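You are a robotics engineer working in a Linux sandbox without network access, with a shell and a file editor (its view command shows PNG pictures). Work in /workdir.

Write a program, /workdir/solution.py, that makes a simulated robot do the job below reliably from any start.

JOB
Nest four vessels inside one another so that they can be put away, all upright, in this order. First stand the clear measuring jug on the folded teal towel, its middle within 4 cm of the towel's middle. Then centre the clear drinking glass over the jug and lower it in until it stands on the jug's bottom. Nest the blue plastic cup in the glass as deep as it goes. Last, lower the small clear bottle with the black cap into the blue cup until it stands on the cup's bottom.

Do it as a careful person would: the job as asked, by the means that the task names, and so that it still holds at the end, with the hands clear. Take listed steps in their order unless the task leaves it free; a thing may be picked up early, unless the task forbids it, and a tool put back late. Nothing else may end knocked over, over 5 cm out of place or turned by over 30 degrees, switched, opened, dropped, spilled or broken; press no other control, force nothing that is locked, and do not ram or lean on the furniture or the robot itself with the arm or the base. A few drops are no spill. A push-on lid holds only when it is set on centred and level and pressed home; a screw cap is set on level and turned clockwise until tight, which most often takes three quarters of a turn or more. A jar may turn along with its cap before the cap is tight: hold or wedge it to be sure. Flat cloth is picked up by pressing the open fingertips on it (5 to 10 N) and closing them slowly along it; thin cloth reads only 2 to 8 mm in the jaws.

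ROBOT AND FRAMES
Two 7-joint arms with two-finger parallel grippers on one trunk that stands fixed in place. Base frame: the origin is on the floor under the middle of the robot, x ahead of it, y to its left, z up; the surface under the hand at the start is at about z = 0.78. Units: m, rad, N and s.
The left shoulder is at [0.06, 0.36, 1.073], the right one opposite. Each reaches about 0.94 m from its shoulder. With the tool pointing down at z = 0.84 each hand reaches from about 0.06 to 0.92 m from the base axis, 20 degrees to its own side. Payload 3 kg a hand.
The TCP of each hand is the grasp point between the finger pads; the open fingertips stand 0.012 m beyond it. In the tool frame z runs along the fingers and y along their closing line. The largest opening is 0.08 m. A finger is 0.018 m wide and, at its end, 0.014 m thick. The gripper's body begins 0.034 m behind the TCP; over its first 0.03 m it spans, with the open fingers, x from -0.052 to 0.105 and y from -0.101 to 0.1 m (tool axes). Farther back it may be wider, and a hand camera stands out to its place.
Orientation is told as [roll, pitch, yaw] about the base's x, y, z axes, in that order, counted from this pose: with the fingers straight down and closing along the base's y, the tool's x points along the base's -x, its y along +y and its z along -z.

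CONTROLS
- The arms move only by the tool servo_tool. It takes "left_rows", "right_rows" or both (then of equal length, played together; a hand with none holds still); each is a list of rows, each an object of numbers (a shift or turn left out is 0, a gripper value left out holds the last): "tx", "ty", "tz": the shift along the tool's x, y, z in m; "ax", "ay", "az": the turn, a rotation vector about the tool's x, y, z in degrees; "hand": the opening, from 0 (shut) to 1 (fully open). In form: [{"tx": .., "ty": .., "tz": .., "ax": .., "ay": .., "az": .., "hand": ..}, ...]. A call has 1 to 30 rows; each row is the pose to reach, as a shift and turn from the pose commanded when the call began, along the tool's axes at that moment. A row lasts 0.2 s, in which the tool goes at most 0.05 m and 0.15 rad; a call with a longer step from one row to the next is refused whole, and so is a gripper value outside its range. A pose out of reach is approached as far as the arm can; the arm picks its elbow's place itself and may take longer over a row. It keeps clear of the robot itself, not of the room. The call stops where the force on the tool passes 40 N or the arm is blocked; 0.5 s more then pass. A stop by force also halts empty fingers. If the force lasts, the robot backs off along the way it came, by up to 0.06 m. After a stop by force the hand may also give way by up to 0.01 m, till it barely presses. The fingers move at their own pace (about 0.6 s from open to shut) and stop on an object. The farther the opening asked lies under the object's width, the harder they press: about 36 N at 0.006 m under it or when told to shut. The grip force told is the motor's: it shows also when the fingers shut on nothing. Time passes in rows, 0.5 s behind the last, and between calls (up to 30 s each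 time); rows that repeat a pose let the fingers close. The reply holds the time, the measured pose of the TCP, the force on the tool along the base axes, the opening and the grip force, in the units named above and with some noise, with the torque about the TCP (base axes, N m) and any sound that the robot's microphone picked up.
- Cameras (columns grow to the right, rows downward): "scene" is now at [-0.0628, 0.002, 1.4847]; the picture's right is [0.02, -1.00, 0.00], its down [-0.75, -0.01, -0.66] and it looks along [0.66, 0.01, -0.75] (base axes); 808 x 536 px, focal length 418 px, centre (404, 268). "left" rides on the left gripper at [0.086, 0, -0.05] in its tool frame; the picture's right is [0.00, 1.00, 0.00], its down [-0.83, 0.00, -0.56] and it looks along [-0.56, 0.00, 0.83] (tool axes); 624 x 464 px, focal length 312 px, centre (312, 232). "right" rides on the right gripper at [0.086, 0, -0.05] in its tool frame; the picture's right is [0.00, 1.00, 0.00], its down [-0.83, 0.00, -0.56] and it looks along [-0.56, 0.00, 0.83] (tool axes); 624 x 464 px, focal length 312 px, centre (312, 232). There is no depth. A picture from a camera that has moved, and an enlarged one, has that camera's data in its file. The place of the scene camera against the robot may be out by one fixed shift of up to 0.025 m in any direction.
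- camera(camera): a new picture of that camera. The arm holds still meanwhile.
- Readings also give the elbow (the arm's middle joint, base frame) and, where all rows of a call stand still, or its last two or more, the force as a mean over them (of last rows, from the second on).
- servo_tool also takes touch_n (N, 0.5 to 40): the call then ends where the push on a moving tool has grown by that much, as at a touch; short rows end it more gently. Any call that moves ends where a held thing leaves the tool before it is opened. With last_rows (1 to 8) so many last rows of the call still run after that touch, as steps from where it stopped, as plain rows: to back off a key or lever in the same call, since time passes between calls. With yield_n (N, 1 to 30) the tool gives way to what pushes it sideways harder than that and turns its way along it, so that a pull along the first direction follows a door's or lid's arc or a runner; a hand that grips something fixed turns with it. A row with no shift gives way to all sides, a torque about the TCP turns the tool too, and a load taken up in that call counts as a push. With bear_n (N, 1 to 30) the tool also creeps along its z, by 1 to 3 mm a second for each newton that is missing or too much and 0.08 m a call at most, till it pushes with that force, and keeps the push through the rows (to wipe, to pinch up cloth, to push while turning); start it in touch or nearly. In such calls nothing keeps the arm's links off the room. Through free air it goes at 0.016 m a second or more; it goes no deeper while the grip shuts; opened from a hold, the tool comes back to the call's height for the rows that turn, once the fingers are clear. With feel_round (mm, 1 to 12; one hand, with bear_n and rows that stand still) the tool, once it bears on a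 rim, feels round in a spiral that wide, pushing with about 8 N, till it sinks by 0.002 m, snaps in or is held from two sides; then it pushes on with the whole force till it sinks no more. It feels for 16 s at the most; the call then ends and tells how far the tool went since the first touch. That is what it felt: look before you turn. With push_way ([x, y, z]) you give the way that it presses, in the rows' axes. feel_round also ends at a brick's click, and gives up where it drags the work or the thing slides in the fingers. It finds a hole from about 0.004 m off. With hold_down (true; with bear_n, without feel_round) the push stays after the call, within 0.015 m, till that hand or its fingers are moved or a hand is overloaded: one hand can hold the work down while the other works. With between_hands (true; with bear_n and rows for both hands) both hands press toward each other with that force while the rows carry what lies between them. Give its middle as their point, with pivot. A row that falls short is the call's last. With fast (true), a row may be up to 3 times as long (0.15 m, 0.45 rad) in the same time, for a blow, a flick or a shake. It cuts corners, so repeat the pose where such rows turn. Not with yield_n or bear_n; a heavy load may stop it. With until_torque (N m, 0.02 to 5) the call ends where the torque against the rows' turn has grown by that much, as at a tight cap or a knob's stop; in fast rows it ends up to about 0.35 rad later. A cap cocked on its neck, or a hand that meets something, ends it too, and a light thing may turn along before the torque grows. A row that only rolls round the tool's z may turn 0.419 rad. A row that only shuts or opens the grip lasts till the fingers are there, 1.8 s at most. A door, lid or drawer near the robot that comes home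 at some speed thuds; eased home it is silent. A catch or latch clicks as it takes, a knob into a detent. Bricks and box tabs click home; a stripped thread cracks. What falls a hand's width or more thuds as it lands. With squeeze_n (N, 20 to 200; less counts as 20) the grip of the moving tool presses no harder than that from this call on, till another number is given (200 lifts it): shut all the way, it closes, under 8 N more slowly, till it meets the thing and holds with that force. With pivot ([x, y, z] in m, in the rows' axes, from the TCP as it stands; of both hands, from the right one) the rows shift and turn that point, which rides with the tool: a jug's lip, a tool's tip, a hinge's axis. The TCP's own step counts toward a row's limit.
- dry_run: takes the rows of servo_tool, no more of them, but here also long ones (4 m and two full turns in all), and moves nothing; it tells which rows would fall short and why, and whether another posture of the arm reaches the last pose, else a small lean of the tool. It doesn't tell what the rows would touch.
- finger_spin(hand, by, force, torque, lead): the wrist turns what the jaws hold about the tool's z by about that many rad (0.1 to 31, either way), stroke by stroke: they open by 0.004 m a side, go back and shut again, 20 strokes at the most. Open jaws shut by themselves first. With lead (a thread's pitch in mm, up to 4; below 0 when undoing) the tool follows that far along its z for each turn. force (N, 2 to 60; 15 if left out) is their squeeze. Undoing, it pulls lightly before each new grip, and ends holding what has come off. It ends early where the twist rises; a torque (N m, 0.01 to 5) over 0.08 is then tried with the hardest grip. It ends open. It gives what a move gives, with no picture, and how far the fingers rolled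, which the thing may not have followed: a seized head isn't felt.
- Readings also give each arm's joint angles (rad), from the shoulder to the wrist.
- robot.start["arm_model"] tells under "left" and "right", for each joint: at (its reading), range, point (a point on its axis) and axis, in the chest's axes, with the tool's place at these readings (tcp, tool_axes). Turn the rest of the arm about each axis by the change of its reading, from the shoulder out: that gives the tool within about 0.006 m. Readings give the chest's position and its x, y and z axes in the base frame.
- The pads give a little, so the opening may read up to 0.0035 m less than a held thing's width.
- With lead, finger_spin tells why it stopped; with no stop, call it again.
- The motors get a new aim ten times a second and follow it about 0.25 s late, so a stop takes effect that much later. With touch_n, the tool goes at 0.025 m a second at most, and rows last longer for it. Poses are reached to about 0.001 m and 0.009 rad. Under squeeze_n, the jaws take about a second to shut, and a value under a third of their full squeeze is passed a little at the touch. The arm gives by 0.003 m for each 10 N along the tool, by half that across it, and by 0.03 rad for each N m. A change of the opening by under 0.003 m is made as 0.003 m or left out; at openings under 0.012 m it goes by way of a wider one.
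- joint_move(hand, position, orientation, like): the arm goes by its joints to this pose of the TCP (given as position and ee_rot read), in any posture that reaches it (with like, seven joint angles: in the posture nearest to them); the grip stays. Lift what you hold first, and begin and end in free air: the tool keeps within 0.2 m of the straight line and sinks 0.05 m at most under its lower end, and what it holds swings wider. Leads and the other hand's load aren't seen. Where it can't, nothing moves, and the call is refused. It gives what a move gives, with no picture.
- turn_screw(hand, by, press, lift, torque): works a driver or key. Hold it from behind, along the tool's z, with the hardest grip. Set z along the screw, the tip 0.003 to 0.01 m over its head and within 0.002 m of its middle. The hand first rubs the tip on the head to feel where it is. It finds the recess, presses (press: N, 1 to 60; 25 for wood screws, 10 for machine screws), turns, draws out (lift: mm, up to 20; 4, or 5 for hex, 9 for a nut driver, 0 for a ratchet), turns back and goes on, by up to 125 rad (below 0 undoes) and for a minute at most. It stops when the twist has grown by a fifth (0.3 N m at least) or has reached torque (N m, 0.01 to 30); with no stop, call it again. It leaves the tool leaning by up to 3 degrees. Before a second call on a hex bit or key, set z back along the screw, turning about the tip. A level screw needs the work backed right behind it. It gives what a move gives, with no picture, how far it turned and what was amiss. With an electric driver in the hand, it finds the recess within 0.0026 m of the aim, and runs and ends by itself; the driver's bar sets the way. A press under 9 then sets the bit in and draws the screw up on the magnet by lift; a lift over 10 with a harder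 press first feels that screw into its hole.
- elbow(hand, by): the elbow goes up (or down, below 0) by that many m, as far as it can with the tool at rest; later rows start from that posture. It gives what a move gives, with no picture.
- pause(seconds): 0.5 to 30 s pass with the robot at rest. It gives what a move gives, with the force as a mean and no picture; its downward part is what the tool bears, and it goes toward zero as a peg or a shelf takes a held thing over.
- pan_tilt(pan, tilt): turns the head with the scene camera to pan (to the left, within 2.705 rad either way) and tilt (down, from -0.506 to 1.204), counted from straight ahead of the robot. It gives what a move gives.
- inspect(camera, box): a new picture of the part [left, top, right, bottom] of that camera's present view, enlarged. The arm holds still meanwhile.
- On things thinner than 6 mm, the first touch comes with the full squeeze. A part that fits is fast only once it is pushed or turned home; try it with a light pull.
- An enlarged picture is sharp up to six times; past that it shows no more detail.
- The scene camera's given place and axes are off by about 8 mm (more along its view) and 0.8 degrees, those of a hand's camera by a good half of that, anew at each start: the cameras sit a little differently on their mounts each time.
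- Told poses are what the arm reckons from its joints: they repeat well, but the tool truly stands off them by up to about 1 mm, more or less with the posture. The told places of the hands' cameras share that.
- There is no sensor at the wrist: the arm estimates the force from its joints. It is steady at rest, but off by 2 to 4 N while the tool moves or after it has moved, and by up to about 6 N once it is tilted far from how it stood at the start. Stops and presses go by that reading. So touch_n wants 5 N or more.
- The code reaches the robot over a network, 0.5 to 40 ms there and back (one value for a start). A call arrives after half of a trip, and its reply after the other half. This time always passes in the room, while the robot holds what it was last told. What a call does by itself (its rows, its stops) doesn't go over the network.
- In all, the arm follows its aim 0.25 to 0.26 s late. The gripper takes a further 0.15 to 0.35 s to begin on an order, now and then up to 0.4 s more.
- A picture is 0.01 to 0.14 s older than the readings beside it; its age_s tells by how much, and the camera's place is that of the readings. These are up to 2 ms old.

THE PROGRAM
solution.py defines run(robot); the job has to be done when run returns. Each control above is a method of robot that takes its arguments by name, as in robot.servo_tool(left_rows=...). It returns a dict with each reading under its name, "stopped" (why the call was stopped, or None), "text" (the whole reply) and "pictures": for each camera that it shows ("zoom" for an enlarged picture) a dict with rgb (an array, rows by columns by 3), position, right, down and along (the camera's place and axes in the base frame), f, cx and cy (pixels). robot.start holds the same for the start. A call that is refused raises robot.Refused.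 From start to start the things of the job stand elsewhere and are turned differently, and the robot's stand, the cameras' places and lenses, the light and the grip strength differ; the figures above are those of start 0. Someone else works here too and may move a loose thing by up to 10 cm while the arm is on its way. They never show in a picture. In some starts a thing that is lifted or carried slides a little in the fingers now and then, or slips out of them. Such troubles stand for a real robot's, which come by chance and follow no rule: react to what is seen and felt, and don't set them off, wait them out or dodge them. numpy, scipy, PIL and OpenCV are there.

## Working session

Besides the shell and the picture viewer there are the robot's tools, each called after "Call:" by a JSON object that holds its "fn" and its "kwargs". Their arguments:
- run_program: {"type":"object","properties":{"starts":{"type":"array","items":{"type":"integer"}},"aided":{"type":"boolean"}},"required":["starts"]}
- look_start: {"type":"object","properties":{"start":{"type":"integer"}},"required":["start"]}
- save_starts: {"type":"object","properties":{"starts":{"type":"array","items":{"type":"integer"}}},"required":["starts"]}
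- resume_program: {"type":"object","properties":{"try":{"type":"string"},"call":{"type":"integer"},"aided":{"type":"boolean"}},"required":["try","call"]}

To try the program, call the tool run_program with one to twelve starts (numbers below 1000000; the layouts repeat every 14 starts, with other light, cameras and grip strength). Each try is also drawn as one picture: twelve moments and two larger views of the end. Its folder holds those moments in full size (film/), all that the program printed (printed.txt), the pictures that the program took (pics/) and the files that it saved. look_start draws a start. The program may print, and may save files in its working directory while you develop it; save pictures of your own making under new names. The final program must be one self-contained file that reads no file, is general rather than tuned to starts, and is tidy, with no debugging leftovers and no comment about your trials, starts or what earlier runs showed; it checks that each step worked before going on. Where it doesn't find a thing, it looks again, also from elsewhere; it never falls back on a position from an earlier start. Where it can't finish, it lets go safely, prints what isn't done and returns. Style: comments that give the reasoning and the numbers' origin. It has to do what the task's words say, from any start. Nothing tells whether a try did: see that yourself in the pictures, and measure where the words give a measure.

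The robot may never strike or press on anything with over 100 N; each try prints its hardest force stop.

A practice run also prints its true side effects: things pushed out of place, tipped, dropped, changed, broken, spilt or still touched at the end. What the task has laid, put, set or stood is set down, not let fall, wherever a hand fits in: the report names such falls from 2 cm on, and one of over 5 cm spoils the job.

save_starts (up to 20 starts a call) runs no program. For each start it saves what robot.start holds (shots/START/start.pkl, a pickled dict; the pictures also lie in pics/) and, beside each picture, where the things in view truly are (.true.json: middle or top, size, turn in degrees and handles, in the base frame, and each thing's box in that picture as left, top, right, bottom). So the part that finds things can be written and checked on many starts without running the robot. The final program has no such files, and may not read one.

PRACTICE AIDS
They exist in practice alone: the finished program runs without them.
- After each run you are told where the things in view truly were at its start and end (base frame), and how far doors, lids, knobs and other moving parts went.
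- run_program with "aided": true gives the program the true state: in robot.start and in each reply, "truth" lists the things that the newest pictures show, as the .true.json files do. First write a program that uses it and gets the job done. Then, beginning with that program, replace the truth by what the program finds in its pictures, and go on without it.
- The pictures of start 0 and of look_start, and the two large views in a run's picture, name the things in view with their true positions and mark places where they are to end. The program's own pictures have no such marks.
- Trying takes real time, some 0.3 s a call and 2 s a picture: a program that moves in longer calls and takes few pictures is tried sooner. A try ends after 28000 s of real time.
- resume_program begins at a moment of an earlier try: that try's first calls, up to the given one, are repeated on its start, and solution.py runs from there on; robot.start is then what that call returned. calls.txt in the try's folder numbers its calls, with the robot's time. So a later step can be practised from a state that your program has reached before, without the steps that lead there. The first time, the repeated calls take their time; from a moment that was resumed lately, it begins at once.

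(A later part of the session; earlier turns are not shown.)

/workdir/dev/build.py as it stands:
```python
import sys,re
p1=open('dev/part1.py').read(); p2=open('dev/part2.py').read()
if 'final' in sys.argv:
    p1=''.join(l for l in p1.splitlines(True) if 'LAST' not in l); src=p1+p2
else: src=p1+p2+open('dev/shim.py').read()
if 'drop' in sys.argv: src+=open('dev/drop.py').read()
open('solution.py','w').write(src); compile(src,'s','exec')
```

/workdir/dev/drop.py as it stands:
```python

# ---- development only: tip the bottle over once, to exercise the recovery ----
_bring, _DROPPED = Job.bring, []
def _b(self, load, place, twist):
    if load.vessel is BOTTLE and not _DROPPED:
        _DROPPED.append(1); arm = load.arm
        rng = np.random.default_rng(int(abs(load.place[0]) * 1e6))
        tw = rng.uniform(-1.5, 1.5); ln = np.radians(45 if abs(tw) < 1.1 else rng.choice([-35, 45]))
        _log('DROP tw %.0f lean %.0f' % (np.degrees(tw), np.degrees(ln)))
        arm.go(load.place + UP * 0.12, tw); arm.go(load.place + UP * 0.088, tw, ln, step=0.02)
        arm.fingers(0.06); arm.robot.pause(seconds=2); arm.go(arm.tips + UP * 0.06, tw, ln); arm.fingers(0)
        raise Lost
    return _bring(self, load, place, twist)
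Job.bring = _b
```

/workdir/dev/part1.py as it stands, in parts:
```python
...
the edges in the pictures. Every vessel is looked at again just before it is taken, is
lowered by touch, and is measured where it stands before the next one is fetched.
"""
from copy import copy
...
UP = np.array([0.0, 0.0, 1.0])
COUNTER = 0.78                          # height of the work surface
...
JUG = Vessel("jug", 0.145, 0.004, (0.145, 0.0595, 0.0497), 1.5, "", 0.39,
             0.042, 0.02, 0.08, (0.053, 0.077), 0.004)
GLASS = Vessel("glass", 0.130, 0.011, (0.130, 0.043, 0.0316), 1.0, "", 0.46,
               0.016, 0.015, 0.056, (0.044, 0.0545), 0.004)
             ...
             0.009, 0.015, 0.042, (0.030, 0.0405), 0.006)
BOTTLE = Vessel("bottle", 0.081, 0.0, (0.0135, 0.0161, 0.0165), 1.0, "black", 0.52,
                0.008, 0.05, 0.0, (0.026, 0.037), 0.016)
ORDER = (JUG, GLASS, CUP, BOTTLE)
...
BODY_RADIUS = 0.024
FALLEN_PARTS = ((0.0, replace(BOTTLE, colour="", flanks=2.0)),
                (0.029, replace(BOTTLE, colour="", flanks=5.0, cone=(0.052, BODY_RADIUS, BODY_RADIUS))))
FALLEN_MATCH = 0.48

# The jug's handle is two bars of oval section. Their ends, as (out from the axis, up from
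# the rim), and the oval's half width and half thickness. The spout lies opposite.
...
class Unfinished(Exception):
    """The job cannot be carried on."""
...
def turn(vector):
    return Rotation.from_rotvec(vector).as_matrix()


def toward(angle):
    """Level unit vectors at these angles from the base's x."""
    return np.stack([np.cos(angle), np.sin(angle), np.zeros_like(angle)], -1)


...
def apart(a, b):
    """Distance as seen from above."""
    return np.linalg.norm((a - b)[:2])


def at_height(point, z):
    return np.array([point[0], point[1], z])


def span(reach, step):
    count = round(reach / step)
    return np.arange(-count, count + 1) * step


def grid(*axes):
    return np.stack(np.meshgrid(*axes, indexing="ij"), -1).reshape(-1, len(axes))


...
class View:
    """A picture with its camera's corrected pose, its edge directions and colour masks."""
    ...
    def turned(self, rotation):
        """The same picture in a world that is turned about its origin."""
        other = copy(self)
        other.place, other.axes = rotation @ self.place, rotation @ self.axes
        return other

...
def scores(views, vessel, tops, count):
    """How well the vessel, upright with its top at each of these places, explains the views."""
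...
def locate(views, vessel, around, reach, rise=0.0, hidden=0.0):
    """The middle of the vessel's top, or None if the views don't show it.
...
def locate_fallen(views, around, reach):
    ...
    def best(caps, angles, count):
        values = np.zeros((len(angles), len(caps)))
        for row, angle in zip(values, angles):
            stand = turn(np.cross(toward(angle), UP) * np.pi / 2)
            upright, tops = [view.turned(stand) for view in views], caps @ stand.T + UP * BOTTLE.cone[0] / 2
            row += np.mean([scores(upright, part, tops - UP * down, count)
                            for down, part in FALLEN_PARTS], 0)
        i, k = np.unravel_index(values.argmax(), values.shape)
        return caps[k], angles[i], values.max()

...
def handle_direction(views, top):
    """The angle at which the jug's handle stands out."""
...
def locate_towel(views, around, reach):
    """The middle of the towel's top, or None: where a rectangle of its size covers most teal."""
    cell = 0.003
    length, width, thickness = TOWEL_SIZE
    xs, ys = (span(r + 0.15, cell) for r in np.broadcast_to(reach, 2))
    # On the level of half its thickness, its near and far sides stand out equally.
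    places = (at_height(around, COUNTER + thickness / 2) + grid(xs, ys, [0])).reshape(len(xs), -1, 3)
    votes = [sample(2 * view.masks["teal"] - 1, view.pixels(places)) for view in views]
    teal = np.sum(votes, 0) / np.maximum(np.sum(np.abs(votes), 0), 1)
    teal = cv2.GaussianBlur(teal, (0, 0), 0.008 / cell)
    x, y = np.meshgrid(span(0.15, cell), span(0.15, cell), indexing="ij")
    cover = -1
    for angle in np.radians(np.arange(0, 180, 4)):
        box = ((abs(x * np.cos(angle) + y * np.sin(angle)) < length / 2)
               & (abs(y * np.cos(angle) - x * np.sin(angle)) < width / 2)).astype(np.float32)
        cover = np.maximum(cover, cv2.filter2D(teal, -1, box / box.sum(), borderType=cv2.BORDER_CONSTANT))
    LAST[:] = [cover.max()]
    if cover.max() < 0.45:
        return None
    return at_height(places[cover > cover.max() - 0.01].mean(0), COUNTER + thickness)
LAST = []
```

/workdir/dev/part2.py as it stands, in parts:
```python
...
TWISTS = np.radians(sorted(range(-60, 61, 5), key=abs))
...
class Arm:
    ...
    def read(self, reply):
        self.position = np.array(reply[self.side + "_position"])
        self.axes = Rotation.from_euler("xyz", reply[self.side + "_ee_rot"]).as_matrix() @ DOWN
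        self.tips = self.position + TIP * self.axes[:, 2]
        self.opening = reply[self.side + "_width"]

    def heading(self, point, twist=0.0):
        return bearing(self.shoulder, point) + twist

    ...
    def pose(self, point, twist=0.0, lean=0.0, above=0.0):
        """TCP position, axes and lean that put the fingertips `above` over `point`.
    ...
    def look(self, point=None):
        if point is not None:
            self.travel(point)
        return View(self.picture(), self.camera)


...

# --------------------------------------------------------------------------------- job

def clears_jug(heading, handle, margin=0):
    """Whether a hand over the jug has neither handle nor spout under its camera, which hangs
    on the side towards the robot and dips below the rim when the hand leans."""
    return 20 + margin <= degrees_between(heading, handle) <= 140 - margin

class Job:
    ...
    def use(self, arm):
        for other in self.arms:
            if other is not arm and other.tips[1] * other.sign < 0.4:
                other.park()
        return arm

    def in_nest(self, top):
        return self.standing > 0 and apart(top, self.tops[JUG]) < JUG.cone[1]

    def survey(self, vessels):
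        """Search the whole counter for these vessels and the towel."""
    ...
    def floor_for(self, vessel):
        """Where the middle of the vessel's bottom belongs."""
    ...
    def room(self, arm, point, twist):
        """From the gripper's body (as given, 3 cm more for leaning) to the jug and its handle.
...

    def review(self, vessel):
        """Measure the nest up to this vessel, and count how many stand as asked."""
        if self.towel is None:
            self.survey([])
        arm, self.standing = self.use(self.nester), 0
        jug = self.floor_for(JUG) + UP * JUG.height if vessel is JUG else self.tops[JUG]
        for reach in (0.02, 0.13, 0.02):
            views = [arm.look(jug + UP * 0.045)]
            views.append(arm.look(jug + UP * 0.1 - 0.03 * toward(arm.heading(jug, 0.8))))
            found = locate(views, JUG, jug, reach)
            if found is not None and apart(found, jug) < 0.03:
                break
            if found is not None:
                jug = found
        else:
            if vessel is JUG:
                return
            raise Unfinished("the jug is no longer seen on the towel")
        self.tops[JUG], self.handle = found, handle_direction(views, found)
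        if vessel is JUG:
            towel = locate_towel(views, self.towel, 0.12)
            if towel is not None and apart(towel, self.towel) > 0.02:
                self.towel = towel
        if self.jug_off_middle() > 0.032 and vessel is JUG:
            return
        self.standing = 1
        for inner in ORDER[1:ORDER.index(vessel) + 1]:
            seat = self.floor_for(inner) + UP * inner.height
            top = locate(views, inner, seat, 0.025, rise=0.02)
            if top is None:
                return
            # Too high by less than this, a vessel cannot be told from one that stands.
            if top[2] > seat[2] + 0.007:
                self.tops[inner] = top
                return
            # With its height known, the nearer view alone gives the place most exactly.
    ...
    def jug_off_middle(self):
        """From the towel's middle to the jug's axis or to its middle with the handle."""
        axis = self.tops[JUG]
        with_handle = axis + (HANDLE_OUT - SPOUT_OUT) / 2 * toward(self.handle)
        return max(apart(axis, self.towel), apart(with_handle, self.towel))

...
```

View /tmp/m1.png

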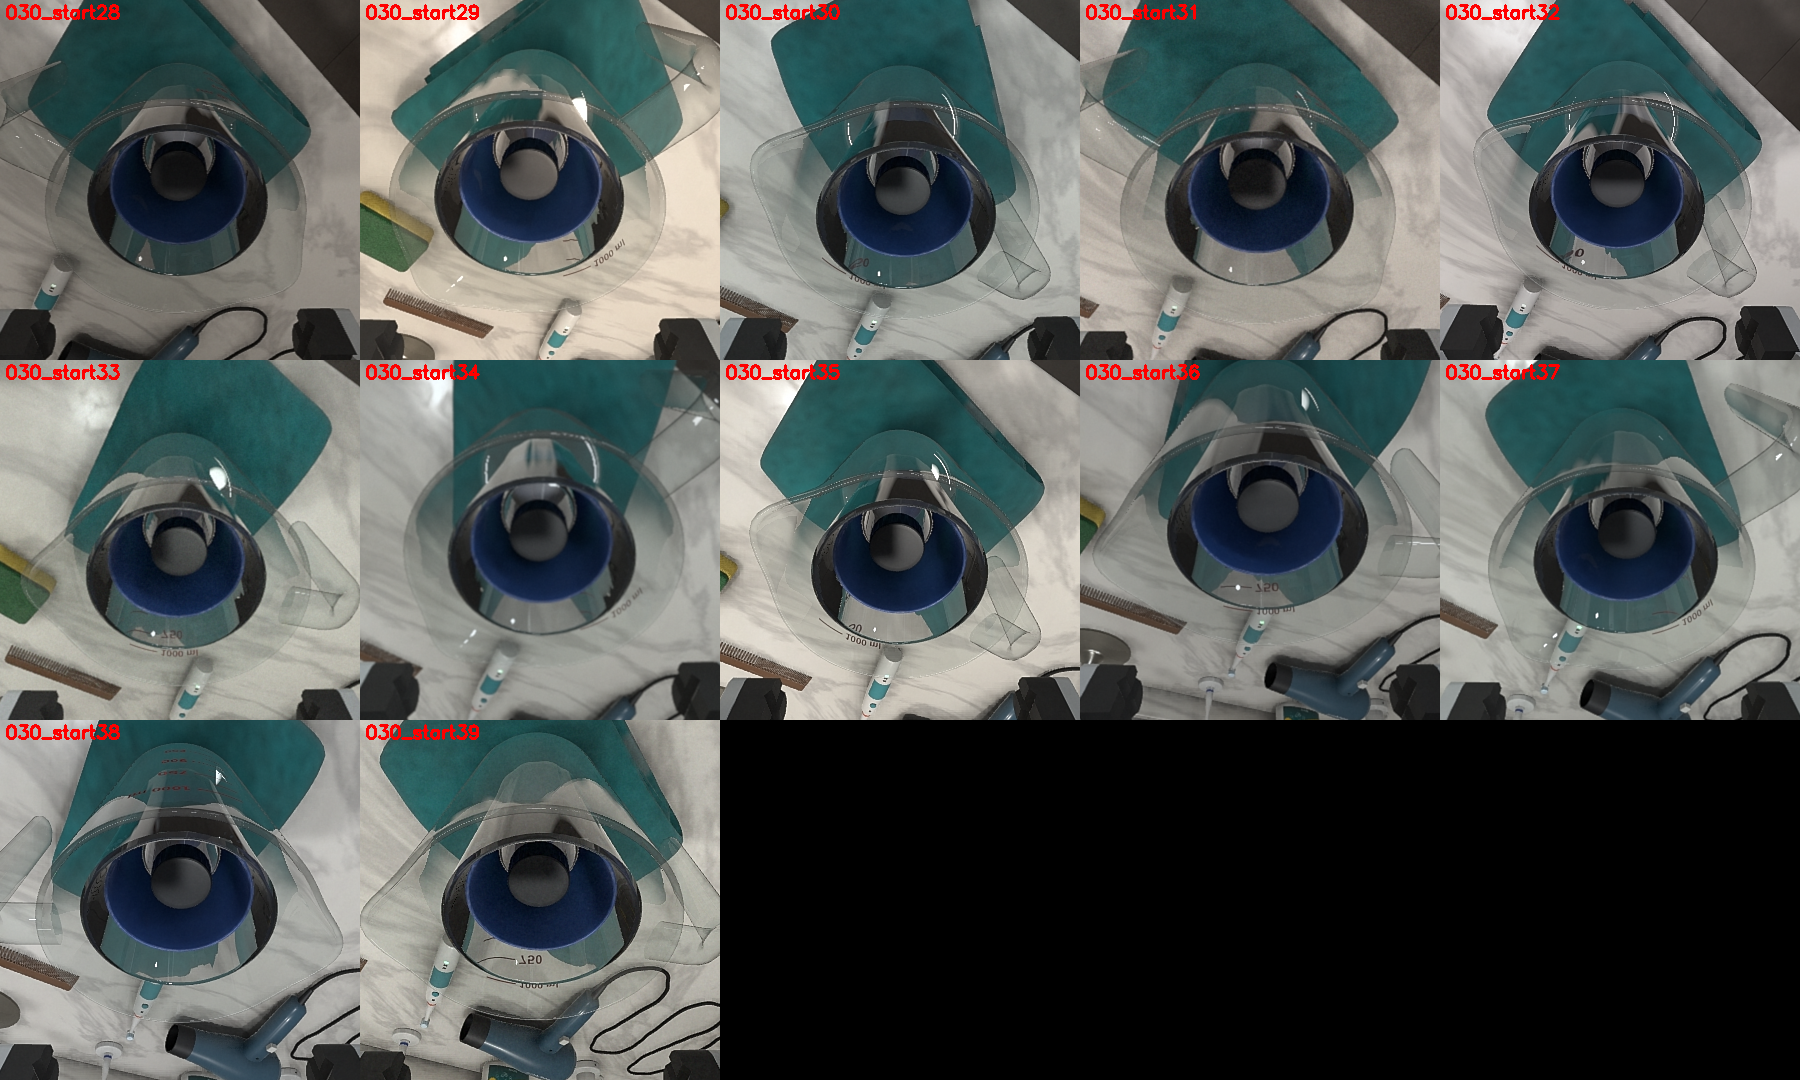

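```bash
cd /workdir && python3 - <<'EOF'
import glob,re,collections,numpy as np
S=collections.defaultdict(list)
for f in glob.glob('runs/01[149]_*/log.txt')+glob.glob('runs/026_*/log.txt')+glob.glob('runs/03*/log.txt'):
    for l in open(f):
        m=re.match(r'   see (\w+) (\d) (\(.*?\)|\S+) (None|\[.*\]) score (\S+)',l)
        if m and m[1]!='fallen': S[m[1],m[2],m[3],m[4]=='None'].append(float(m[5]))
for k in sorted(S): v=np.array(S[k]); print(k,len(v),v.min(),np.median(v),v.max())
EOF
sed -n 20,50p runs/030_start34/log.txt | grep -v picture | cut -c1-180
```

```text
('bottle', '1', '0.006', False) 33 0.82 0.87 0.93
('bottle', '1', '0.02', False) 90 0.78 0.92 0.96
('bottle', '1', '0.13', False) 45 0.93 0.96 0.97
('bottle', '1', '0.13', True) 13 0.3 0.36 0.46
('bottle', '2', '0.025', False) 33 0.78 0.84 0.9
('bottle', '2', '0.025', True) 14 0.2 0.30500000000000005 0.4
('bottle', '6', '(0.25, 0.7)', False) 36 0.78 0.89 0.91
('bottle', '6', '(0.25, 0.7)', True) 15 0.28 0.36 0.42
('cup', '1', '0.006', False) 83 0.76 0.9 0.95
('cup', '1', '0.02', False) 73 0.57 0.88 0.97
('cup', '1', '0.02', True) 1 0.07 0.07 0.07
('cup', '1', '0.13', False) 40 0.91 0.97 0.98
('cup', '2', '0.025', False) 83 0.84 0.92 0.95
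('cup', '6', '(0.25, 0.7)', False) 36 0.77 0.93 0.99
('glass', '1', '0.006', False) 121 0.59 0.72 0.84
('glass', '1', '0.02', False) 78 0.49 0.665 0.82
('glass', '1', '0.13', False) 39 0.72 0.81 0.9
('glass', '2', '0.025', False) 121 0.64 0.75 0.84
('glass', '2', '0.025', True) 1 0.26 0.26 0.26
('glass', '6', '(0.25, 0.7)', False) 36 0.54 0.705 0.81
('jug', '1', '0.015', False) 108 0.36 0.555 0.66
('jug', '1', '0.015', True) 2 0.33 0.335 0.34
('jug', '1', '0.02', False) 73 0.43 0.64 0.78
('jug', '1', '0.13', False) 38 0.6 0.69 0.76
('jug', '2', '0.02', False) 158 0.43 0.56 0.64
('jug', '6', '(0.25, 0.7)', False) 36 0.56 0.63 0.72
left go [0.6226, 0.332, 1.035] tw 0 lean 0.0/0.0 err [0.3, 0.9, -1.4] tipz 1.0336 w 0.08 F [0.2, -0.5, 0.6] t 16.4 
   see jug 1 0.13 [0.6221, 0.3314, 0.925] score 0.73
left go [0.5489, 0.2633, 1.085] tw 0 lean 0.0/0.0 err [-0.5, -0.3, 0.2] tipz 1.0852 w 0.08 F [1.0, 0.0, -1.1] t 17.8 
   handle 187
left go [0.6221, 0.3314, 0.97] tw -35 lean 0.0/0.0 err [0.7, -0.8, -0.3] tipz 0.9697 w 0.08 F [0.0, -0.5, -0.3] t 19.4 
   see jug 1 0.02 [0.6213, 0.3316, 0.925] score 0.69
left fingers 0.02 tipz 0.9695 -> 0.0204 F [0.1, -0.3, -0.9] t 21.0 
left go [0.6213, 0.3316, 0.937] tw -35 lean 0.0/0.0 err [0.4, 0.4, 1.0] tipz 0.9380 w 0.0204 F [-0.3, 0.2, 0.0] t 21.9 
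left go [0.6213, 0.3316, 0.883] tw -35 lean 0.0/0.0 err [-0.3, 1.1, 42.9] tipz 0.9259 w 0.0204 F [-0.6, 0.7, 0.8] t 23.3 (left hand): the force on the tool changed by as much as w
left go [0.621, 0.3327, 0.9559] tw -35 lean -0.0/0.0 err [0.2, -1.0, -0.7] tipz 0.9552 w 0.0204 F [-0.4, 0.1, -1.1] t 24.6 
left go [0.6212, 0.3317, 1.03] tw -35 lean -0.0/0.0 err [-0.3, 0.0, -0.5] tipz 1.0295 w 0.0204 F [0.1, -1.2, -0.2] t 25.7 
left go [0.6213, 0.3316, 1.035] tw 0 lean 0.0/0.0 err [0.1, -0.1, 1.0] tipz 1.0360 w 0.0204 F [0.3, 0.5, 0.2] t 27.2 
left fingers 0.08 tipz 1.0358 -> 0.08 F [0.0, 0.3, 0.2] t 28.7 
   see jug 1 0.13 [0.6514, 0.2776, 0.925] score 0.67
left go [0.6514, 0.2776, 1.035] tw 0 lean 0.0/0.0 err [-0.2, -0.3, -0.8] tipz 1.0342 w 0.08 F [-0.4, 0.6, 0.1] t 29.9 
   see jug 1 0.13 [0.6503, 0.2773, 0.925] score 0.73
left go [0.5713, 0.2159, 1.085] tw 0 lean 0.0/0.0 err [-0.5, 0.4, 1.2] tipz 1.0862 w 0.08 F [0.1, -0.8, -0.2] t 31.2 
   handle 187
left go [0.6503, 0.2773, 0.97] tw -30 lean 0.0/0.0 err [0.1, 0.9, -0.1] tipz 0.9699 w 0.08 F [-1.1, 0.1, 0.2] t 32.6 
   see jug 1 0.02 [0.6499, 0.2775, 0.925] score 0.67
left fingers 0.02 tipz 0.9690 -> 0.0196 F [-0.1, 0.1, 0.0] t 34.0 
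left go [0.6499, 0.2775, 0.937] tw -30 lean 0.0/0.0 err [0.4, -0.1, 0.1] tipz 0.9371 w 0.0196 F [-0.6, -0.7, 0.0] t 34.9 
left go [0.6499, 0.2775, 0.883] tw -30 lean 0.0/0.0 err [-0.1, -0.1, 0.7] tipz 0.8837 w 0.0196 F [-0.6, -0.1, 0.8] t 37.5 
```

```bash
cd /workdir && python3 - <<'EOF'
import glob,re,numpy as np
A=[]
for f in glob.glob('runs/01[14]_*/log.txt')+glob.glob('runs/03*/log.txt'):
    v=[float(l.split()[-1]) for l in open(f) if l.startswith('   see jug 2')]
    if len(v)==4: A.append(v)
print(np.min(A,0),np.median(A,0))
EOF
python3 - <<'EOF'
p=open('/workdir/dev/part1.py').read()
p=p.replace('1.0, "black", 0.52,','1.0, "black", 0.62,')
p=p.replace('''lowered by touch, and is measured where it stands before the next one is fetched.
''','''lowered by touch, and is measured where it stands before the next one is fetched. One
that slips out is looked for and fetched again; a bottle that has fallen over is stood up.
''')
open('/workdir/dev/part1.py','w').write(p)
s=open('/workdir/dev/part2.py').read()
a=s.index('    def review(self, vessel):'); b=s.index('        self.standing = 1\n')
s=s[:a]+'''    def review(self, vessel):
        """Measure the nest up to this vessel, and count how many stand as asked."""
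        # As long as the jug is empty, it can be fetched again and set right.
        empty = not self.in_nest(self.tops[GLASS])
        if self.towel is None:
            self.survey([])
        arm, self.standing = self.use(self.nester), 0
        jug = self.floor_for(JUG) + UP * JUG.height if vessel is JUG else self.tops[JUG]
        for reach, side in ((0.02, 0.8), (0.13, -0.8), (0.02, 0.0)):
            views = [arm.look(jug + UP * 0.045)]
            views.append(arm.look(jug + UP * 0.1 - 0.03 * toward(arm.heading(jug, side))))
            found = locate(views, JUG, jug, reach, hidden=0.0 if empty else 0.15)
            if found is not None and apart(found, jug) < 0.03:
                break
            if found is not None:
                jug = found
        else:
            if empty:
                return
            raise Unfinished("the jug is no longer seen on the towel")
        self.tops[JUG], self.handle = found, handle_direction(views, found)
        if empty:
            towel = locate_towel(views, self.towel, 0.12)
            if towel is not None and apart(towel, self.towel) > 0.02:
                self.towel = towel
            if self.jug_off_middle() > 0.032:       # 4 cm less the doubt about the towel's middle
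                return
'''+s[b:]
open('/workdir/dev/part2.py','w').write(s)
EOF
python3 dev/build.py final && sed -n '/^class Job/,$p' solution.py; awk 'length>100' solution.py | wc -l; python3 -m pyflakes solution.py 2>&1 | head
```

```text
[0.43 0.48 0.54 0.51] [0.53  0.545 0.575 0.575]
class Job:
    """What is known about the things, and the steps that nest them."""

    # Fingertip x and z of the rows of places from which the counter is searched.
    LOOKOUTS = ((0.62, 1.16), (0.52, 1.22), (0.70, 1.12))

    def __init__(self, robot):
        self.arms = [Arm(robot, "left"), Arm(robot, "right")]
        self.tops = {}          # middle of each vessel's top, as last seen
        self.towel = None       # middle of the towel's top
        self.handle = 0.0       # direction of the jug's handle
        self.nester = None      # the arm on the side of the glass, which watches the nest
        self.standing = 0       # how many vessels, in order, were seen to stand as asked
        self.load = None        # what a hand holds
        self.fallen = None      # cap and direction of the bottle, while it lies on its side
        self.missed = None      # where a load last arrived without seeing its place

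    def arm_at(self, point):
        """The arm on that side, with the other one out of its way."""
        nearer, other = sorted(self.arms, key=lambda arm: apart(arm.shoulder, point))
        if self.in_nest(point):
            return self.use(self.nester)
        return self.use(nearer)

    def use(self, arm):
        for other in self.arms:
            if other is not arm and other.tips[1] * other.sign < 0.4:
                other.park()
        return arm

    def in_nest(self, top):
        return self.standing > 0 and apart(top, self.tops[JUG]) < JUG.cone[1]

    def survey(self, vessels):
        """Search the whole counter for these vessels and the towel."""
        middle, reach = np.array([0.75, 0.0, COUNTER]), (0.25, 0.7)
        missing, self.fallen = list(vessels), None
        for x, z in self.LOOKOUTS:
            views = []
            for arm in self.arms:
                pictures = []
                for y in (0.2, 0.35, 0.5):
                    arm.travel(np.array([x, y * arm.sign, z]))
                    pictures.append(arm.picture())
                if arm.camera is None:
                    arm.camera = camera_error(pictures)
                if arm.camera is not None:
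                    views += [View(picture, arm.camera) for picture in pictures]
            if any(arm.camera is None for arm in self.arms):
                continue
            for vessel in list(missing):
                top = locate(views, vessel, middle + UP * vessel.height, reach)
                if top is not None:
                    self.tops[vessel] = top
                    missing.remove(vessel)
            if missing == [BOTTLE] and BOTTLE in self.tops:
                self.fallen = locate_fallen(views, middle, reach)
                missing = [] if self.fallen else missing
            if self.towel is None:
                self.towel = locate_towel(views, middle, reach)
            if not missing and self.towel is not None:
                return
        raise Unfinished(f"the {missing[0].name} was not found upright" if missing
                         else "the towel was not found")

    def floor_for(self, vessel):
        """Where the middle of the vessel's bottom belongs."""
        if vessel is not JUG:
            outer = ORDER[ORDER.index(vessel) - 1]
            return self.tops[outer] + UP * (outer.floor - outer.height)
        # A far towel makes the hand lean. Of the 4 cm allowed, 1.7 go towards the nesting
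        # arm, 0.7 to the doubt whether the handle counts for the jug's middle, and the
        # rest is left for the towel's uneven outline.
        inwards = np.clip(apart(self.towel, self.nester.shoulder) - 0.77, 0, 0.017)
        return (self.towel - inwards * toward(self.nester.heading(self.towel))
                - (HANDLE_OUT - SPOUT_OUT) / 4 * toward(self.handle))

    def twists_for(self, arm, vessel, top):
        """The hand's twist for taking the vessel and for setting it down."""
        if vessel is JUG:
            # No finger may spread into the spout, and the jug is turned for the nesting hand.
            take = next(t for t in TWISTS if clears_jug(arm.heading(top, t), self.handle)
                        and abs(degrees_between(arm.heading(top, t), self.handle) - 90) >= 20)
            carried = self.handle - arm.heading(top, take) + arm.heading(self.towel)
            return take, next(t for t in TWISTS
                              if clears_jug(self.nester.heading(self.towel), carried + t, 5))
        put = next(t for t in TWISTS if clears_jug(arm.heading(self.tops[JUG], t), self.handle))
        return put if self.in_nest(top) else max(TWISTS, key=lambda t: self.room(arm, top, t)), put

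    def room(self, arm, point, twist):
        """From the gripper's body (as given, 3 cm more for leaning) to the jug and its handle.

        More than 1.5 cm is not needed, and counts as no better.
        """
        jug = self.tops[JUG]
        parts = np.array([jug, jug + (HANDLE_OUT - HANDLE_OVAL[0]) * toward(self.handle)])
        xy = ((parts - point) @ pointing(arm.heading(point, twist), 0))[:, :2]
        outside = xy - np.clip(xy, [-0.052, -0.101], [0.135, 0.101])
        return min(0.015, *(np.linalg.norm(outside, axis=1) - [SPOUT_OUT, HANDLE_OVAL[0]]))

    def grip(self, arm, vessel, place, twist, lean):
        """Shut or spread the fingers on the vessel. Returns whether they hold it."""
        arm.fingers(vessel.grip)
        self.load = Load(arm, vessel, place, twist, lean)
        if not self.load.is_held():
            self.load = None
            arm.fingers(vessel.free)
        return self.load is not None

    def take_fallen(self, arm, cap, angle, twist, lean):
        """Pinch the lying bottle's cap, closing across it. Returns whether it is held."""
        along = pointing(arm.heading(cap, twist), lean)[:, 2]
        arm.travel(cap)
        arm.go(cap + UP * 0.15, twist)
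        arm.go(cap - 0.06 * along, twist, lean)
        near = locate_fallen([arm.look()], cap, 0.025)
        if near is None or apart(near[0], cap) > 0.02 or degrees_between(near[1], angle) > 15:
            return False
        cap, twist = near[0], twist + wrapped(near[1] - angle)
        along = pointing(arm.heading(cap, twist), lean)[:, 2]
        arm.go(cap - 0.04 * along, twist, lean)
        # This puts the pads on the cap's axis, and 2 mm further from the bottle's shoulder.
        tips = cap + 0.009 * along + 0.002 * toward(near[1])
        arm.fingers(0.06)
        arm.go(tips, twist, lean, step=0.01, touch=TOUCH + 2)
        return (np.linalg.norm(arm.tips - tips) < 0.004
                and self.grip(arm, BOTTLE, at_height(tips, COUNTER), twist, lean))

    def right_bottle(self, cap, angle):
        """Stand the fallen bottle up again where it stood, since that place is clear.

        A quarter turn of the hand rights it, from leaning 40 degrees back to 50 forwards:
        at both ends the gripper's body stays 1.7 cm above the counter. The wrist allows
        these leans only across the arm's heading, so the bottle is first laid that way.
        """
        home, arm = at_height(self.tops[BOTTLE], COUNTER), self.arm_at(cap)
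        across = arm.sign * np.pi / 2       # its cap, and so the leaning hand, away from the nest
        twist = wrapped(angle - arm.heading(cap))
        if apart(cap, home) > 0.03 or degrees_between(twist, across) > 15:
            # Either way round will do, as far as the wrist turns and the jug leaves room.
            ways = [(t, end) for t, end in ((twist, across), (wrapped(twist + np.pi), -across))
                    if abs(t) < np.radians(120) and self.room(arm, cap, t) > 0.005]
            if not ways:
                raise Unfinished("the bottle lies too close to the jug to be picked up")
            twist, end = min(ways, key=lambda way: abs(way[0]))
            if not self.take_fallen(arm, cap, angle, twist, 0.0):
                return
            self.load.carry(home + UP * 0.07, 0.0)
            self.load.swing(self.load.place, end)
            self.set_down(home)
            cap, twist = at_height(home, cap[2]), across
        if self.take_fallen(arm, cap, arm.heading(cap, twist), twist, np.radians(-40)):
            self.load.carry(self.load.place + UP * 0.09, self.load.twist)
            self.load.lean, self.load.hang = np.radians(50), BOTTLE.height - 0.012
            self.load.swing(home + UP * 0.04, -across * 2 / 3)
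            self.set_down(home)

    def take(self, vessel):
        """Grip the vessel. Returns the hand's twist for setting it down.

        It may be moved meanwhile, so it is seen from above, from close by and with the
        fingers at it, and the approach begins anew whenever two sightings disagree.
        """
        missed = None
        for _ in range(10):
            known = self.tops[vessel]
            arm = self.arm_at(known)
            above = arm.look(known + UP * 0.11)
            top = locate([above], vessel, known, 0.13)
            if top is None:
                self.survey([vessel])
                if self.fallen:
                    self.right_bottle(*self.fallen)
                continue
            self.tops[vessel] = top
            if apart(top, known) > 0.02:
                continue
            if vessel is BOTTLE and self.in_nest(top):
                raise Unfinished("the bottle is askew in the nest, where no finger gets round it")
            if vessel is JUG:
                # From straight above, a handle that points at the robot is out of the picture.
                aside = arm.look(top + UP * 0.16 - 0.1 * toward(arm.heading(top, 0.8)))
                self.handle = handle_direction([above, aside], top)
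            twist, end_twist = self.twists_for(arm, vessel, top)
            # One lean serves both ends, so that the vessel is upright at both.
            end = self.floor_for(vessel) + UP * (vessel.height - vessel.depth + 0.02)
            lean = max(arm.pose(top + UP * (0.01 - vessel.depth), twist)[2], arm.pose(end, end_twist)[2])

            arm.go(top + UP * 0.045, twist, lean)
            top = locate([arm.look()], vessel, top, 0.02)
            if top is None or apart(top, self.tops[vessel]) > 0.006:
                continue
            self.tops[vessel] = top
            arm.fingers(vessel.free)
            arm.go(top + UP * 0.012, twist, lean, step=0.02)
            arm.go(top - UP * vessel.depth, twist, lean, step=0.01, touch=TOUCH + 2)
            if arm.tips[2] > top[2] - vessel.depth + 0.004:
                continue
            # If it is missed here and then found in the same place, the hand only hid it.
            if missed is None or apart(missed, top) > 0.004:
                still = locate([arm.look()], vessel, top, 0.02, hidden=0.3)
                if still is None or apart(still, top) > 0.008:
                    missed = top
                    continue
            if self.grip(arm, vessel, top - UP * vessel.height, twist, lean):
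                return end_twist
        raise Unfinished(f"the {vessel.name} could not be gripped")

    def set_down(self, floor):
        self.load.lower(floor)
        self.let_go()

    def let_go(self):
        if self.load.vessel is BOTTLE and self.in_nest(self.load.place):
            self.load.release_in_cup()
        else:
            self.load.release()
        self.load = None

    def move(self, vessel):
        """Fetch the vessel and set it where it belongs, or else back where it stood."""
        twist = self.take(vessel)
        origin, first_twist, arm = self.load.place, self.load.twist, self.load.arm
        if vessel is JUG:
            self.handle += arm.heading(self.towel, twist) - arm.heading(origin, first_twist)
        floor = self.floor_for(vessel)
        # High enough to clear the towel or the jug's rim even after sliding in the fingers.
        height = self.towel[2] + (0.035 if vessel is JUG else JUG.height + 0.022)
        try:
            self.bring(self.load, at_height(floor, height), twist)
            self.set_down(floor)
            self.tops[vessel] = floor + UP * vessel.height
        except Hindered as why:
            print(f"Putting it back: {why}.")
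            self.load.carry(at_height(origin, height), first_twist)
            self.set_down(origin)

    def bring(self, load, place, twist):
        """Carry the load over the towel or the nest, and see that this is still in its place."""
        arm = load.arm
        heading = arm.heading(place)
        # Where load and lean hide the view, it is free from a jug's width aside and a bit back.
        aside = 0.12 * toward(heading + arm.sign * np.pi / 2) - 0.04 * toward(heading)
        for offset in (0, aside):
            load.carry(place + offset, twist)
            if load.vessel is JUG:
                now = locate_towel([arm.look()], self.towel, 0.12)
                seen = now is not None and apart(now, self.towel) < 0.02
            else:
                now = locate([arm.look()], JUG, self.tops[JUG], 0.015, hidden=0.1)
                seen = now is not None and apart(now, self.tops[JUG]) < 0.005
            if seen:
                break
        # If it was missed before and the empty hand has found it there since, it is only hidden.
        if not seen and (self.missed is None or apart(self.missed, place) > 0.01):
            self.missed = place
            if load.vessel is JUG:
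                self.towel = None
            raise Hindered(f"the place for the {load.vessel.name} is not seen where it was")
        self.missed = None
        load.carry(place, twist)

    def review(self, vessel):
        """Measure the nest up to this vessel, and count how many stand as asked."""
        # As long as the jug is empty, it can be fetched again and set right.
        empty = not self.in_nest(self.tops[GLASS])
        if self.towel is None:
            self.survey([])
        arm, self.standing = self.use(self.nester), 0
        jug = self.floor_for(JUG) + UP * JUG.height if vessel is JUG else self.tops[JUG]
        for reach, side in ((0.02, 0.8), (0.13, -0.8), (0.02, 0.0)):
            views = [arm.look(jug + UP * 0.045)]
            views.append(arm.look(jug + UP * 0.1 - 0.03 * toward(arm.heading(jug, side))))
            found = locate(views, JUG, jug, reach, hidden=0.0 if empty else 0.15)
            if found is not None and apart(found, jug) < 0.03:
                break
            if found is not None:
                jug = found
        else:
            if empty:
                return
            raise Unfinished("the jug is no longer seen on the towel")
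        self.tops[JUG], self.handle = found, handle_direction(views, found)
        if empty:
            towel = locate_towel(views, self.towel, 0.12)
            if towel is not None and apart(towel, self.towel) > 0.02:
                self.towel = towel
            if self.jug_off_middle() > 0.032:       # 4 cm less the doubt about the towel's middle
                return
        self.standing = 1
        for inner in ORDER[1:ORDER.index(vessel) + 1]:
            seat = self.floor_for(inner) + UP * inner.height
            top = locate(views, inner, seat, 0.025, rise=0.02)
            if top is None:
                return
            # Too high by less than this, a vessel cannot be told from one that stands.
            if top[2] > seat[2] + 0.007:
                self.tops[inner] = top
                return
            # With its height known, the nearer view alone gives the place most exactly.
            near = locate(views[:1], inner, at_height(top, seat[2]), 0.006, hidden=0.3)
            self.tops[inner] = at_height(top, seat[2]) if near is None else near
            if inner is vessel and apart(self.tops[inner], seat) > 0.01:
                return
            self.standing += 1

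    def jug_off_middle(self):
        """From the towel's middle to the jug's axis or to its middle with the handle."""
        axis = self.tops[JUG]
        with_handle = axis + (HANDLE_OUT - SPOUT_OUT) / 2 * toward(self.handle)
        return max(apart(axis, self.towel), apart(with_handle, self.towel))

    def work(self):
        self.survey(ORDER)
        self.nester = self.arm_at(self.tops[GLASS])
        for _ in range(3 * len(ORDER)):
            vessel = ORDER[self.standing]
            try:
                self.move(vessel)
            except Lost:
                print(f"The {vessel.name} slipped out of the fingers.")
                self.load = None
            self.review(vessel)
            if self.standing == len(ORDER):
                return
        raise Unfinished("too many attempts")

    def clear_hands(self):
        """Set down what is still held, straight below, and take both hands away."""
        if self.load:
            self.load.arm.go(at_height(self.load.place, COUNTER - 0.005), self.load.twist,
                             self.load.lean, self.load.hang, 0.005, TOUCH)
            self.let_go()
        for arm in self.arms:
            arm.park()


def run(robot):
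    job = Job(robot)
    try:
        job.work()
    except (Unfinished, Hindered, robot.Refused) as why:
        print(f"Stopped: {why}.")
    try:
        job.clear_hands()
    except (Unfinished, Hindered, robot.Refused) as why:
        print(f"The hands are not clear: {why}.")
    left = [vessel.name for vessel in ORDER[job.standing:]]
    if left:
        print("Not done: " + ", ".join(left) + " not in place.")
    elif job.jug_off_middle() > 0.04:
        print("Not done: the vessels are nested, but the jug is off the towel's middle.")
    else:
        print("Done: bottle in cup in glass in jug, on the towel.")
9
python3.13: No module named pyflakes
```

```bash
cd /workdir && cat > dev/tj.py <<'EOF'
import glob,json,re,sys,numpy as np,cv2
exec(open('dev/part1.py').read())
def load(f):
    j=json.load(open(f[:-4]+'.json')); j['rgb']=cv2.imread(f)[...,::-1]; j['position']=np.array(j['position']); return j
for d in sorted(glob.glob('runs/030_*')+glob.glob('runs/014_*')):
    L=open(d+'/log.txt').read().splitlines()
    cams=[np.array(eval(l.split('camera')[1])) for l in L if l.startswith('   camera')]
    pics=sorted(f for f in glob.glob(d+'/pics/*.png') if '000_' not in f)
    n=0
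    for l in L:
        if l.startswith('   picture'): n+=1
        if l.startswith('   see jug 2'):
            top=np.array(eval(re.search(r'\[.*\]',l)[0])); break
    V=[View(load(f),cams[1]) for f in pics[n-2:n]]
    locate(V,JUG,top,0.02); t=LAST[0]; F=[]
    for a in np.arange(4)*np.pi/2:
        locate(V,JUG,top+0.06*toward(a),0.02); F.append(round(float(LAST[0]),2))
    # views of the bare towel: the survey pictures nearest to it
    W=[View(load(pics[3]),cams[1]),View(load(pics[0]),cams[0])]; locate(W,JUG,top,0.02)
    print(d[5:],'%.2f'%t,F,'bare %.2f'%LAST[0])
EOF
python3 dev/tj.py
```

```text
014_start16 0.55 [0.05, 0.16, 0.07, 0.11] bare 0.08
014_start17 0.43 [0.09, 0.06, 0.12, 0.09] bare 0.01
014_start18 0.50 [0.02, 0.15, 0.15, 0.1] bare 0.09
014_start20 0.48 [0.07, 0.08, 0.19, 0.09] bare -0.01
014_start21 0.57 [0.06, 0.12, 0.15, 0.06] bare 0.05
014_start22 0.56 [0.16, 0.15, 0.13, 0.13] bare 0.02
014_start23 0.49 [0.09, 0.18, 0.08, 0.12] bare 0.07
014_start24 0.53 [0.07, 0.2, 0.13, 0.1] bare 0.02
014_start25 0.50 [0.11, 0.15, 0.09, 0.11] bare 0.05
014_start27 0.58 [0.06, 0.06, 0.13, 0.28] bare 0.08
030_start28 0.49 [0.07, 0.14, 0.16, 0.11] bare 0.18
030_start29 0.57 [0.07, 0.13, 0.41, 0.11] bare 0.04
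030_start30 0.54 [0.02, 0.1, 0.11, 0.11] bare 0.08
030_start31 0.49 [0.08, 0.13, 0.12, 0.06] bare 0.01
030_start32 0.53 [0.03, 0.11, 0.15, 0.09] bare 0.10
030_start33 0.47 [0.12, 0.12, 0.15, 0.09] bare 0.01
030_start34 0.58 [0.02, 0.16, 0.09, 0.1] bare -0.01
030_start35 0.56 [0.06, 0.11, 0.09, 0.08] bare 0.03
030_start36 0.59 [0.15, 0.12, 0.09, 0.12] bare 0.03
030_start37 0.50 [0.1, 0.17, 0.19, 0.13] bare 0.11
030_start38 0.53 [0.07, 0.21, 0.11, 0.11] bare 0.04
030_start39 0.53 [0.11, 0.16, 0.06, 0.1] bare 0.02
```

```bash
cd /workdir && python3 - <<'EOF'
s=open('dev/part2.py').read()
def rep(a,b):
    global s
    assert s.count(a)==1,(s.count(a),a); s=s.replace(a,b)
rep('''        for reach, side in ((0.02, 0.8), (0.13, -0.8), (0.02, 0.0)):
''','''        # A faint outline at the expected place is believed only when a wide search has found
        # no better one. That limit is still well above what the bare towel scores.
        for reach, side, hidden in ((0.02, 0.8, 0.0), (0.13, -0.8, 0.0), (0.02, 0.0, 0.2)):
''')
rep("found = locate(views, JUG, jug, reach, hidden=0.0 if empty else 0.15)","found = locate(views, JUG, jug, reach, hidden=hidden)")
rep('''        """The arm on that side, with the other one out of its way."""
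        nearer, other = sorted(self.arms, key=lambda arm: apart(arm.shoulder, point))
        if self.in_nest(point):
            return self.use(self.nester)
        return self.use(nearer)

    def use(self, arm):
''','''        """The arm that works at this point."""
        if self.in_nest(point):
            return self.use(self.nester)
        return self.use(min(self.arms, key=lambda arm: apart(arm.shoulder, point)))

    def use(self, arm):
        """This arm, with the other one out of its way."""
''')
rep('''        return put if self.in_nest(top) else max(TWISTS, key=lambda t: self.room(arm, top, t)), put
''','''        if self.in_nest(top):
            return put, put
        return max(TWISTS, key=lambda t: self.room(arm, top, t)), put
''')
rep('''            lean = max(arm.pose(top + UP * (0.01 - vessel.depth), twist)[2], arm.pose(end, end_twist)[2])
''','''            lean = max(arm.pose(top + UP * (0.01 - vessel.depth), twist)[2],
                       arm.pose(end, end_twist)[2])
''')
rep('''        middle, reach = np.array([0.75, 0.0, COUNTER]), (0.25, 0.7)
''','''        # From its front edge to the things that line the wall, and from end to end.
        middle, reach = np.array([0.75, 0.0, COUNTER]), (0.25, 0.7)
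''')
rep('''            above = arm.look(known + UP * 0.11)
            top = locate([above], vessel, known, 0.13)
''','''            above = arm.look(known + UP * 0.11)
            top = locate([above], vessel, known, MOVED)
''')
rep("now = locate_towel([arm.look()], self.towel, 0.12)","now = locate_towel([arm.look()], self.towel, MOVED)")
rep("towel = locate_towel(views, self.towel, 0.12)","towel = locate_towel(views, self.towel, MOVED)")
rep("(0.13, -0.8, 0.0)","(MOVED, -0.8, 0.0)")
rep('''# --------------------------------------------------------------------------------- job

''','''# --------------------------------------------------------------------------------- job

MOVED = 0.13        # search reach: someone may move a thing by 10 cm, and sightings err by 2 or 3


''')
rep('''            if inner is vessel and apart(self.tops[inner], seat) > 0.01:
''','''            # The glass has 14 mm of play in the jug; near the wall it is not centred.
            if inner is vessel and apart(self.tops[inner], seat) > 0.01:
''')
rep('''            self.load.lean, self.load.hang = np.radians(50), BOTTLE.height - 0.012
''','''            # Upright, it hangs by its height less the 12 mm that the tips reach below its top.
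            self.load.lean, self.load.hang = np.radians(50), BOTTLE.height - 0.012
''')
rep('''        for _ in range(3 * len(ORDER)):
''','''        for _ in range(3 * len(ORDER)):         # three attempts a vessel
''')
open('dev/part2.py','w').write(s)
EOF
python3 dev/build.py final; awk 'length>100 {print FILENAME": "FNR": "$0}' dev/part1.py dev/part2.py
```

```text
dev/part1.py: 59:                 (0.029, replace(BOTTLE, colour="", flanks=5.0, cone=(0.052, BODY_RADIUS, BODY_RADIUS))))
dev/part1.py: 172:         lines, step = now[:, :, None] + normal[:, :, None] * steps[:, None], 0.7 * normal[:, :, None]
dev/part1.py: 256:         return np.concatenate([scores(views, vessel, half, count) for half in np.array_split(tops, 2)])
dev/part1.py: 302:     caps = at_height(around, COUNTER + BODY_RADIUS) + grid(span(reach_x, step), span(reach_y, step), [0])
dev/part1.py: 312:             upright, tops = [view.turned(stand) for view in views], caps @ stand.T + UP * BOTTLE.cone[0] / 2
dev/part1.py: 319:     cap, angle, value = best(cap + grid(span(1.5 * step, step / 3), span(1.5 * step, step / 3), [0]),
dev/part1.py: 353:     places = (at_height(around, COUNTER + thickness / 2) + grid(xs, ys, [0])).reshape(len(xs), -1, 3)
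dev/part1.py: 362:         cover = np.maximum(cover, cv2.filter2D(teal, -1, box / box.sum(), borderType=cv2.BORDER_CONSTANT))
```

```bash
cd /workdir && python3 - <<'EOF'
s=open('dev/part1.py').read()
def rep(a,b):
    global s
    assert s.count(a)==1,(s.count(a),a); s=s.replace(a,b)
rep('''FALLEN_PARTS = ((0.0, replace(BOTTLE, colour="", flanks=2.0)),
                (0.029, replace(BOTTLE, colour="", flanks=5.0, cone=(0.052, BODY_RADIUS, BODY_RADIUS))))
FALLEN_MATCH = 0.48
''','''FALLEN_PARTS = (
    (0.0, replace(BOTTLE, colour="", flanks=2.0)),
    (0.029, replace(BOTTLE, colour="", flanks=5.0, cone=(0.052, BODY_RADIUS, BODY_RADIUS))))
FALLEN_MATCH = 0.48     # midway between its true outline and other dark things
''')
rep('''        lines, step = now[:, :, None] + normal[:, :, None] * steps[:, None], 0.7 * normal[:, :, None]
''','''        lines = now[:, :, None] + normal[:, :, None] * steps[:, None]
        step = 0.7 * normal[:, :, None]
''')
rep('''        return np.concatenate([scores(views, vessel, half, count) for half in np.array_split(tops, 2)])
''','''        halves = np.array_split(tops, 2)        # to keep the arrays small
        return np.concatenate([scores(views, vessel, half, count) for half in halves])
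''')
rep('''    caps = at_height(around, COUNTER + BODY_RADIUS) + grid(span(reach_x, step), span(reach_y, step), [0])
''','''    caps = grid(span(reach_x, step), span(reach_y, step), [0])
    caps += at_height(around, COUNTER + BODY_RADIUS)
''')
rep('''            stand = turn(np.cross(toward(angle), UP) * np.pi / 2)
            upright, tops = [view.turned(stand) for view in views], caps @ stand.T + UP * BOTTLE.cone[0] / 2
''','''            # In a world turned by a quarter, it stands and is scored like any other vessel.
            stand = turn(np.cross(toward(angle), UP) * np.pi / 2)
            upright = [view.turned(stand) for view in views]
            tops = caps @ stand.T + UP * BOTTLE.cone[0] / 2
''')
rep('''    cap, angle, value = best(cap + grid(span(1.5 * step, step / 3), span(1.5 * step, step / 3), [0]),
                             angle + np.radians(span(6, 1)), 64)
''','''    fine = span(1.5 * step, step / 3)
    cap, angle, value = best(cap + grid(fine, fine, [0]), angle + np.radians(span(6, 1)), 64)
''')
rep('''    places = (at_height(around, COUNTER + thickness / 2) + grid(xs, ys, [0])).reshape(len(xs), -1, 3)
''','''    places = at_height(around, COUNTER + thickness / 2) + grid(xs, ys, [0]).reshape(len(xs), -1, 3)
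''')
rep('''        cover = np.maximum(cover, cv2.filter2D(teal, -1, box / box.sum(), borderType=cv2.BORDER_CONSTANT))
''','''        mean = cv2.filter2D(teal, -1, box / box.sum(), borderType=cv2.BORDER_CONSTANT)
        cover = np.maximum(cover, mean)
''')
rep('''    if cover.max() < 0.45:
''','''    if cover.max() < 0.45:      # 1 is all teal, -1 none; a load may hide a part of it
''')
open('dev/part1.py','w').write(s)
EOF
python3 dev/build.py final; awk 'length>100' solution.py | wc -l; grep -n "LAST\|_log\|open(" solution.py; tail -c 300 dev/part1.py; echo ----; grep -n -B4 -A3 "^# -.* motion" solution.py; python3 dev/build.py
```

```text
0
derType=cv2.BORDER_CONSTANT)
        cover = np.maximum(cover, mean)
    LAST[:] = [cover.max()]
    if cover.max() < 0.45:      # 1 is all teal, -1 none; a load may hide a part of it
        return None
    return at_height(places[cover > cover.max() - 0.01].mean(0), COUNTER + thickness)
LAST = []
----
369-        return None
370-    return at_height(places[cover > cover.max() - 0.01].mean(0), COUNTER + thickness)
371-
372-
373:# ------------------------------------------------------------------------------ motion
374-
375-TIP = 0.012                         # the fingertips stand this far beyond the TCP
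376-DOWN = np.diag([-1.0, 1.0, -1.0])   # the tool's axes at orientation [0, 0, 0]
```

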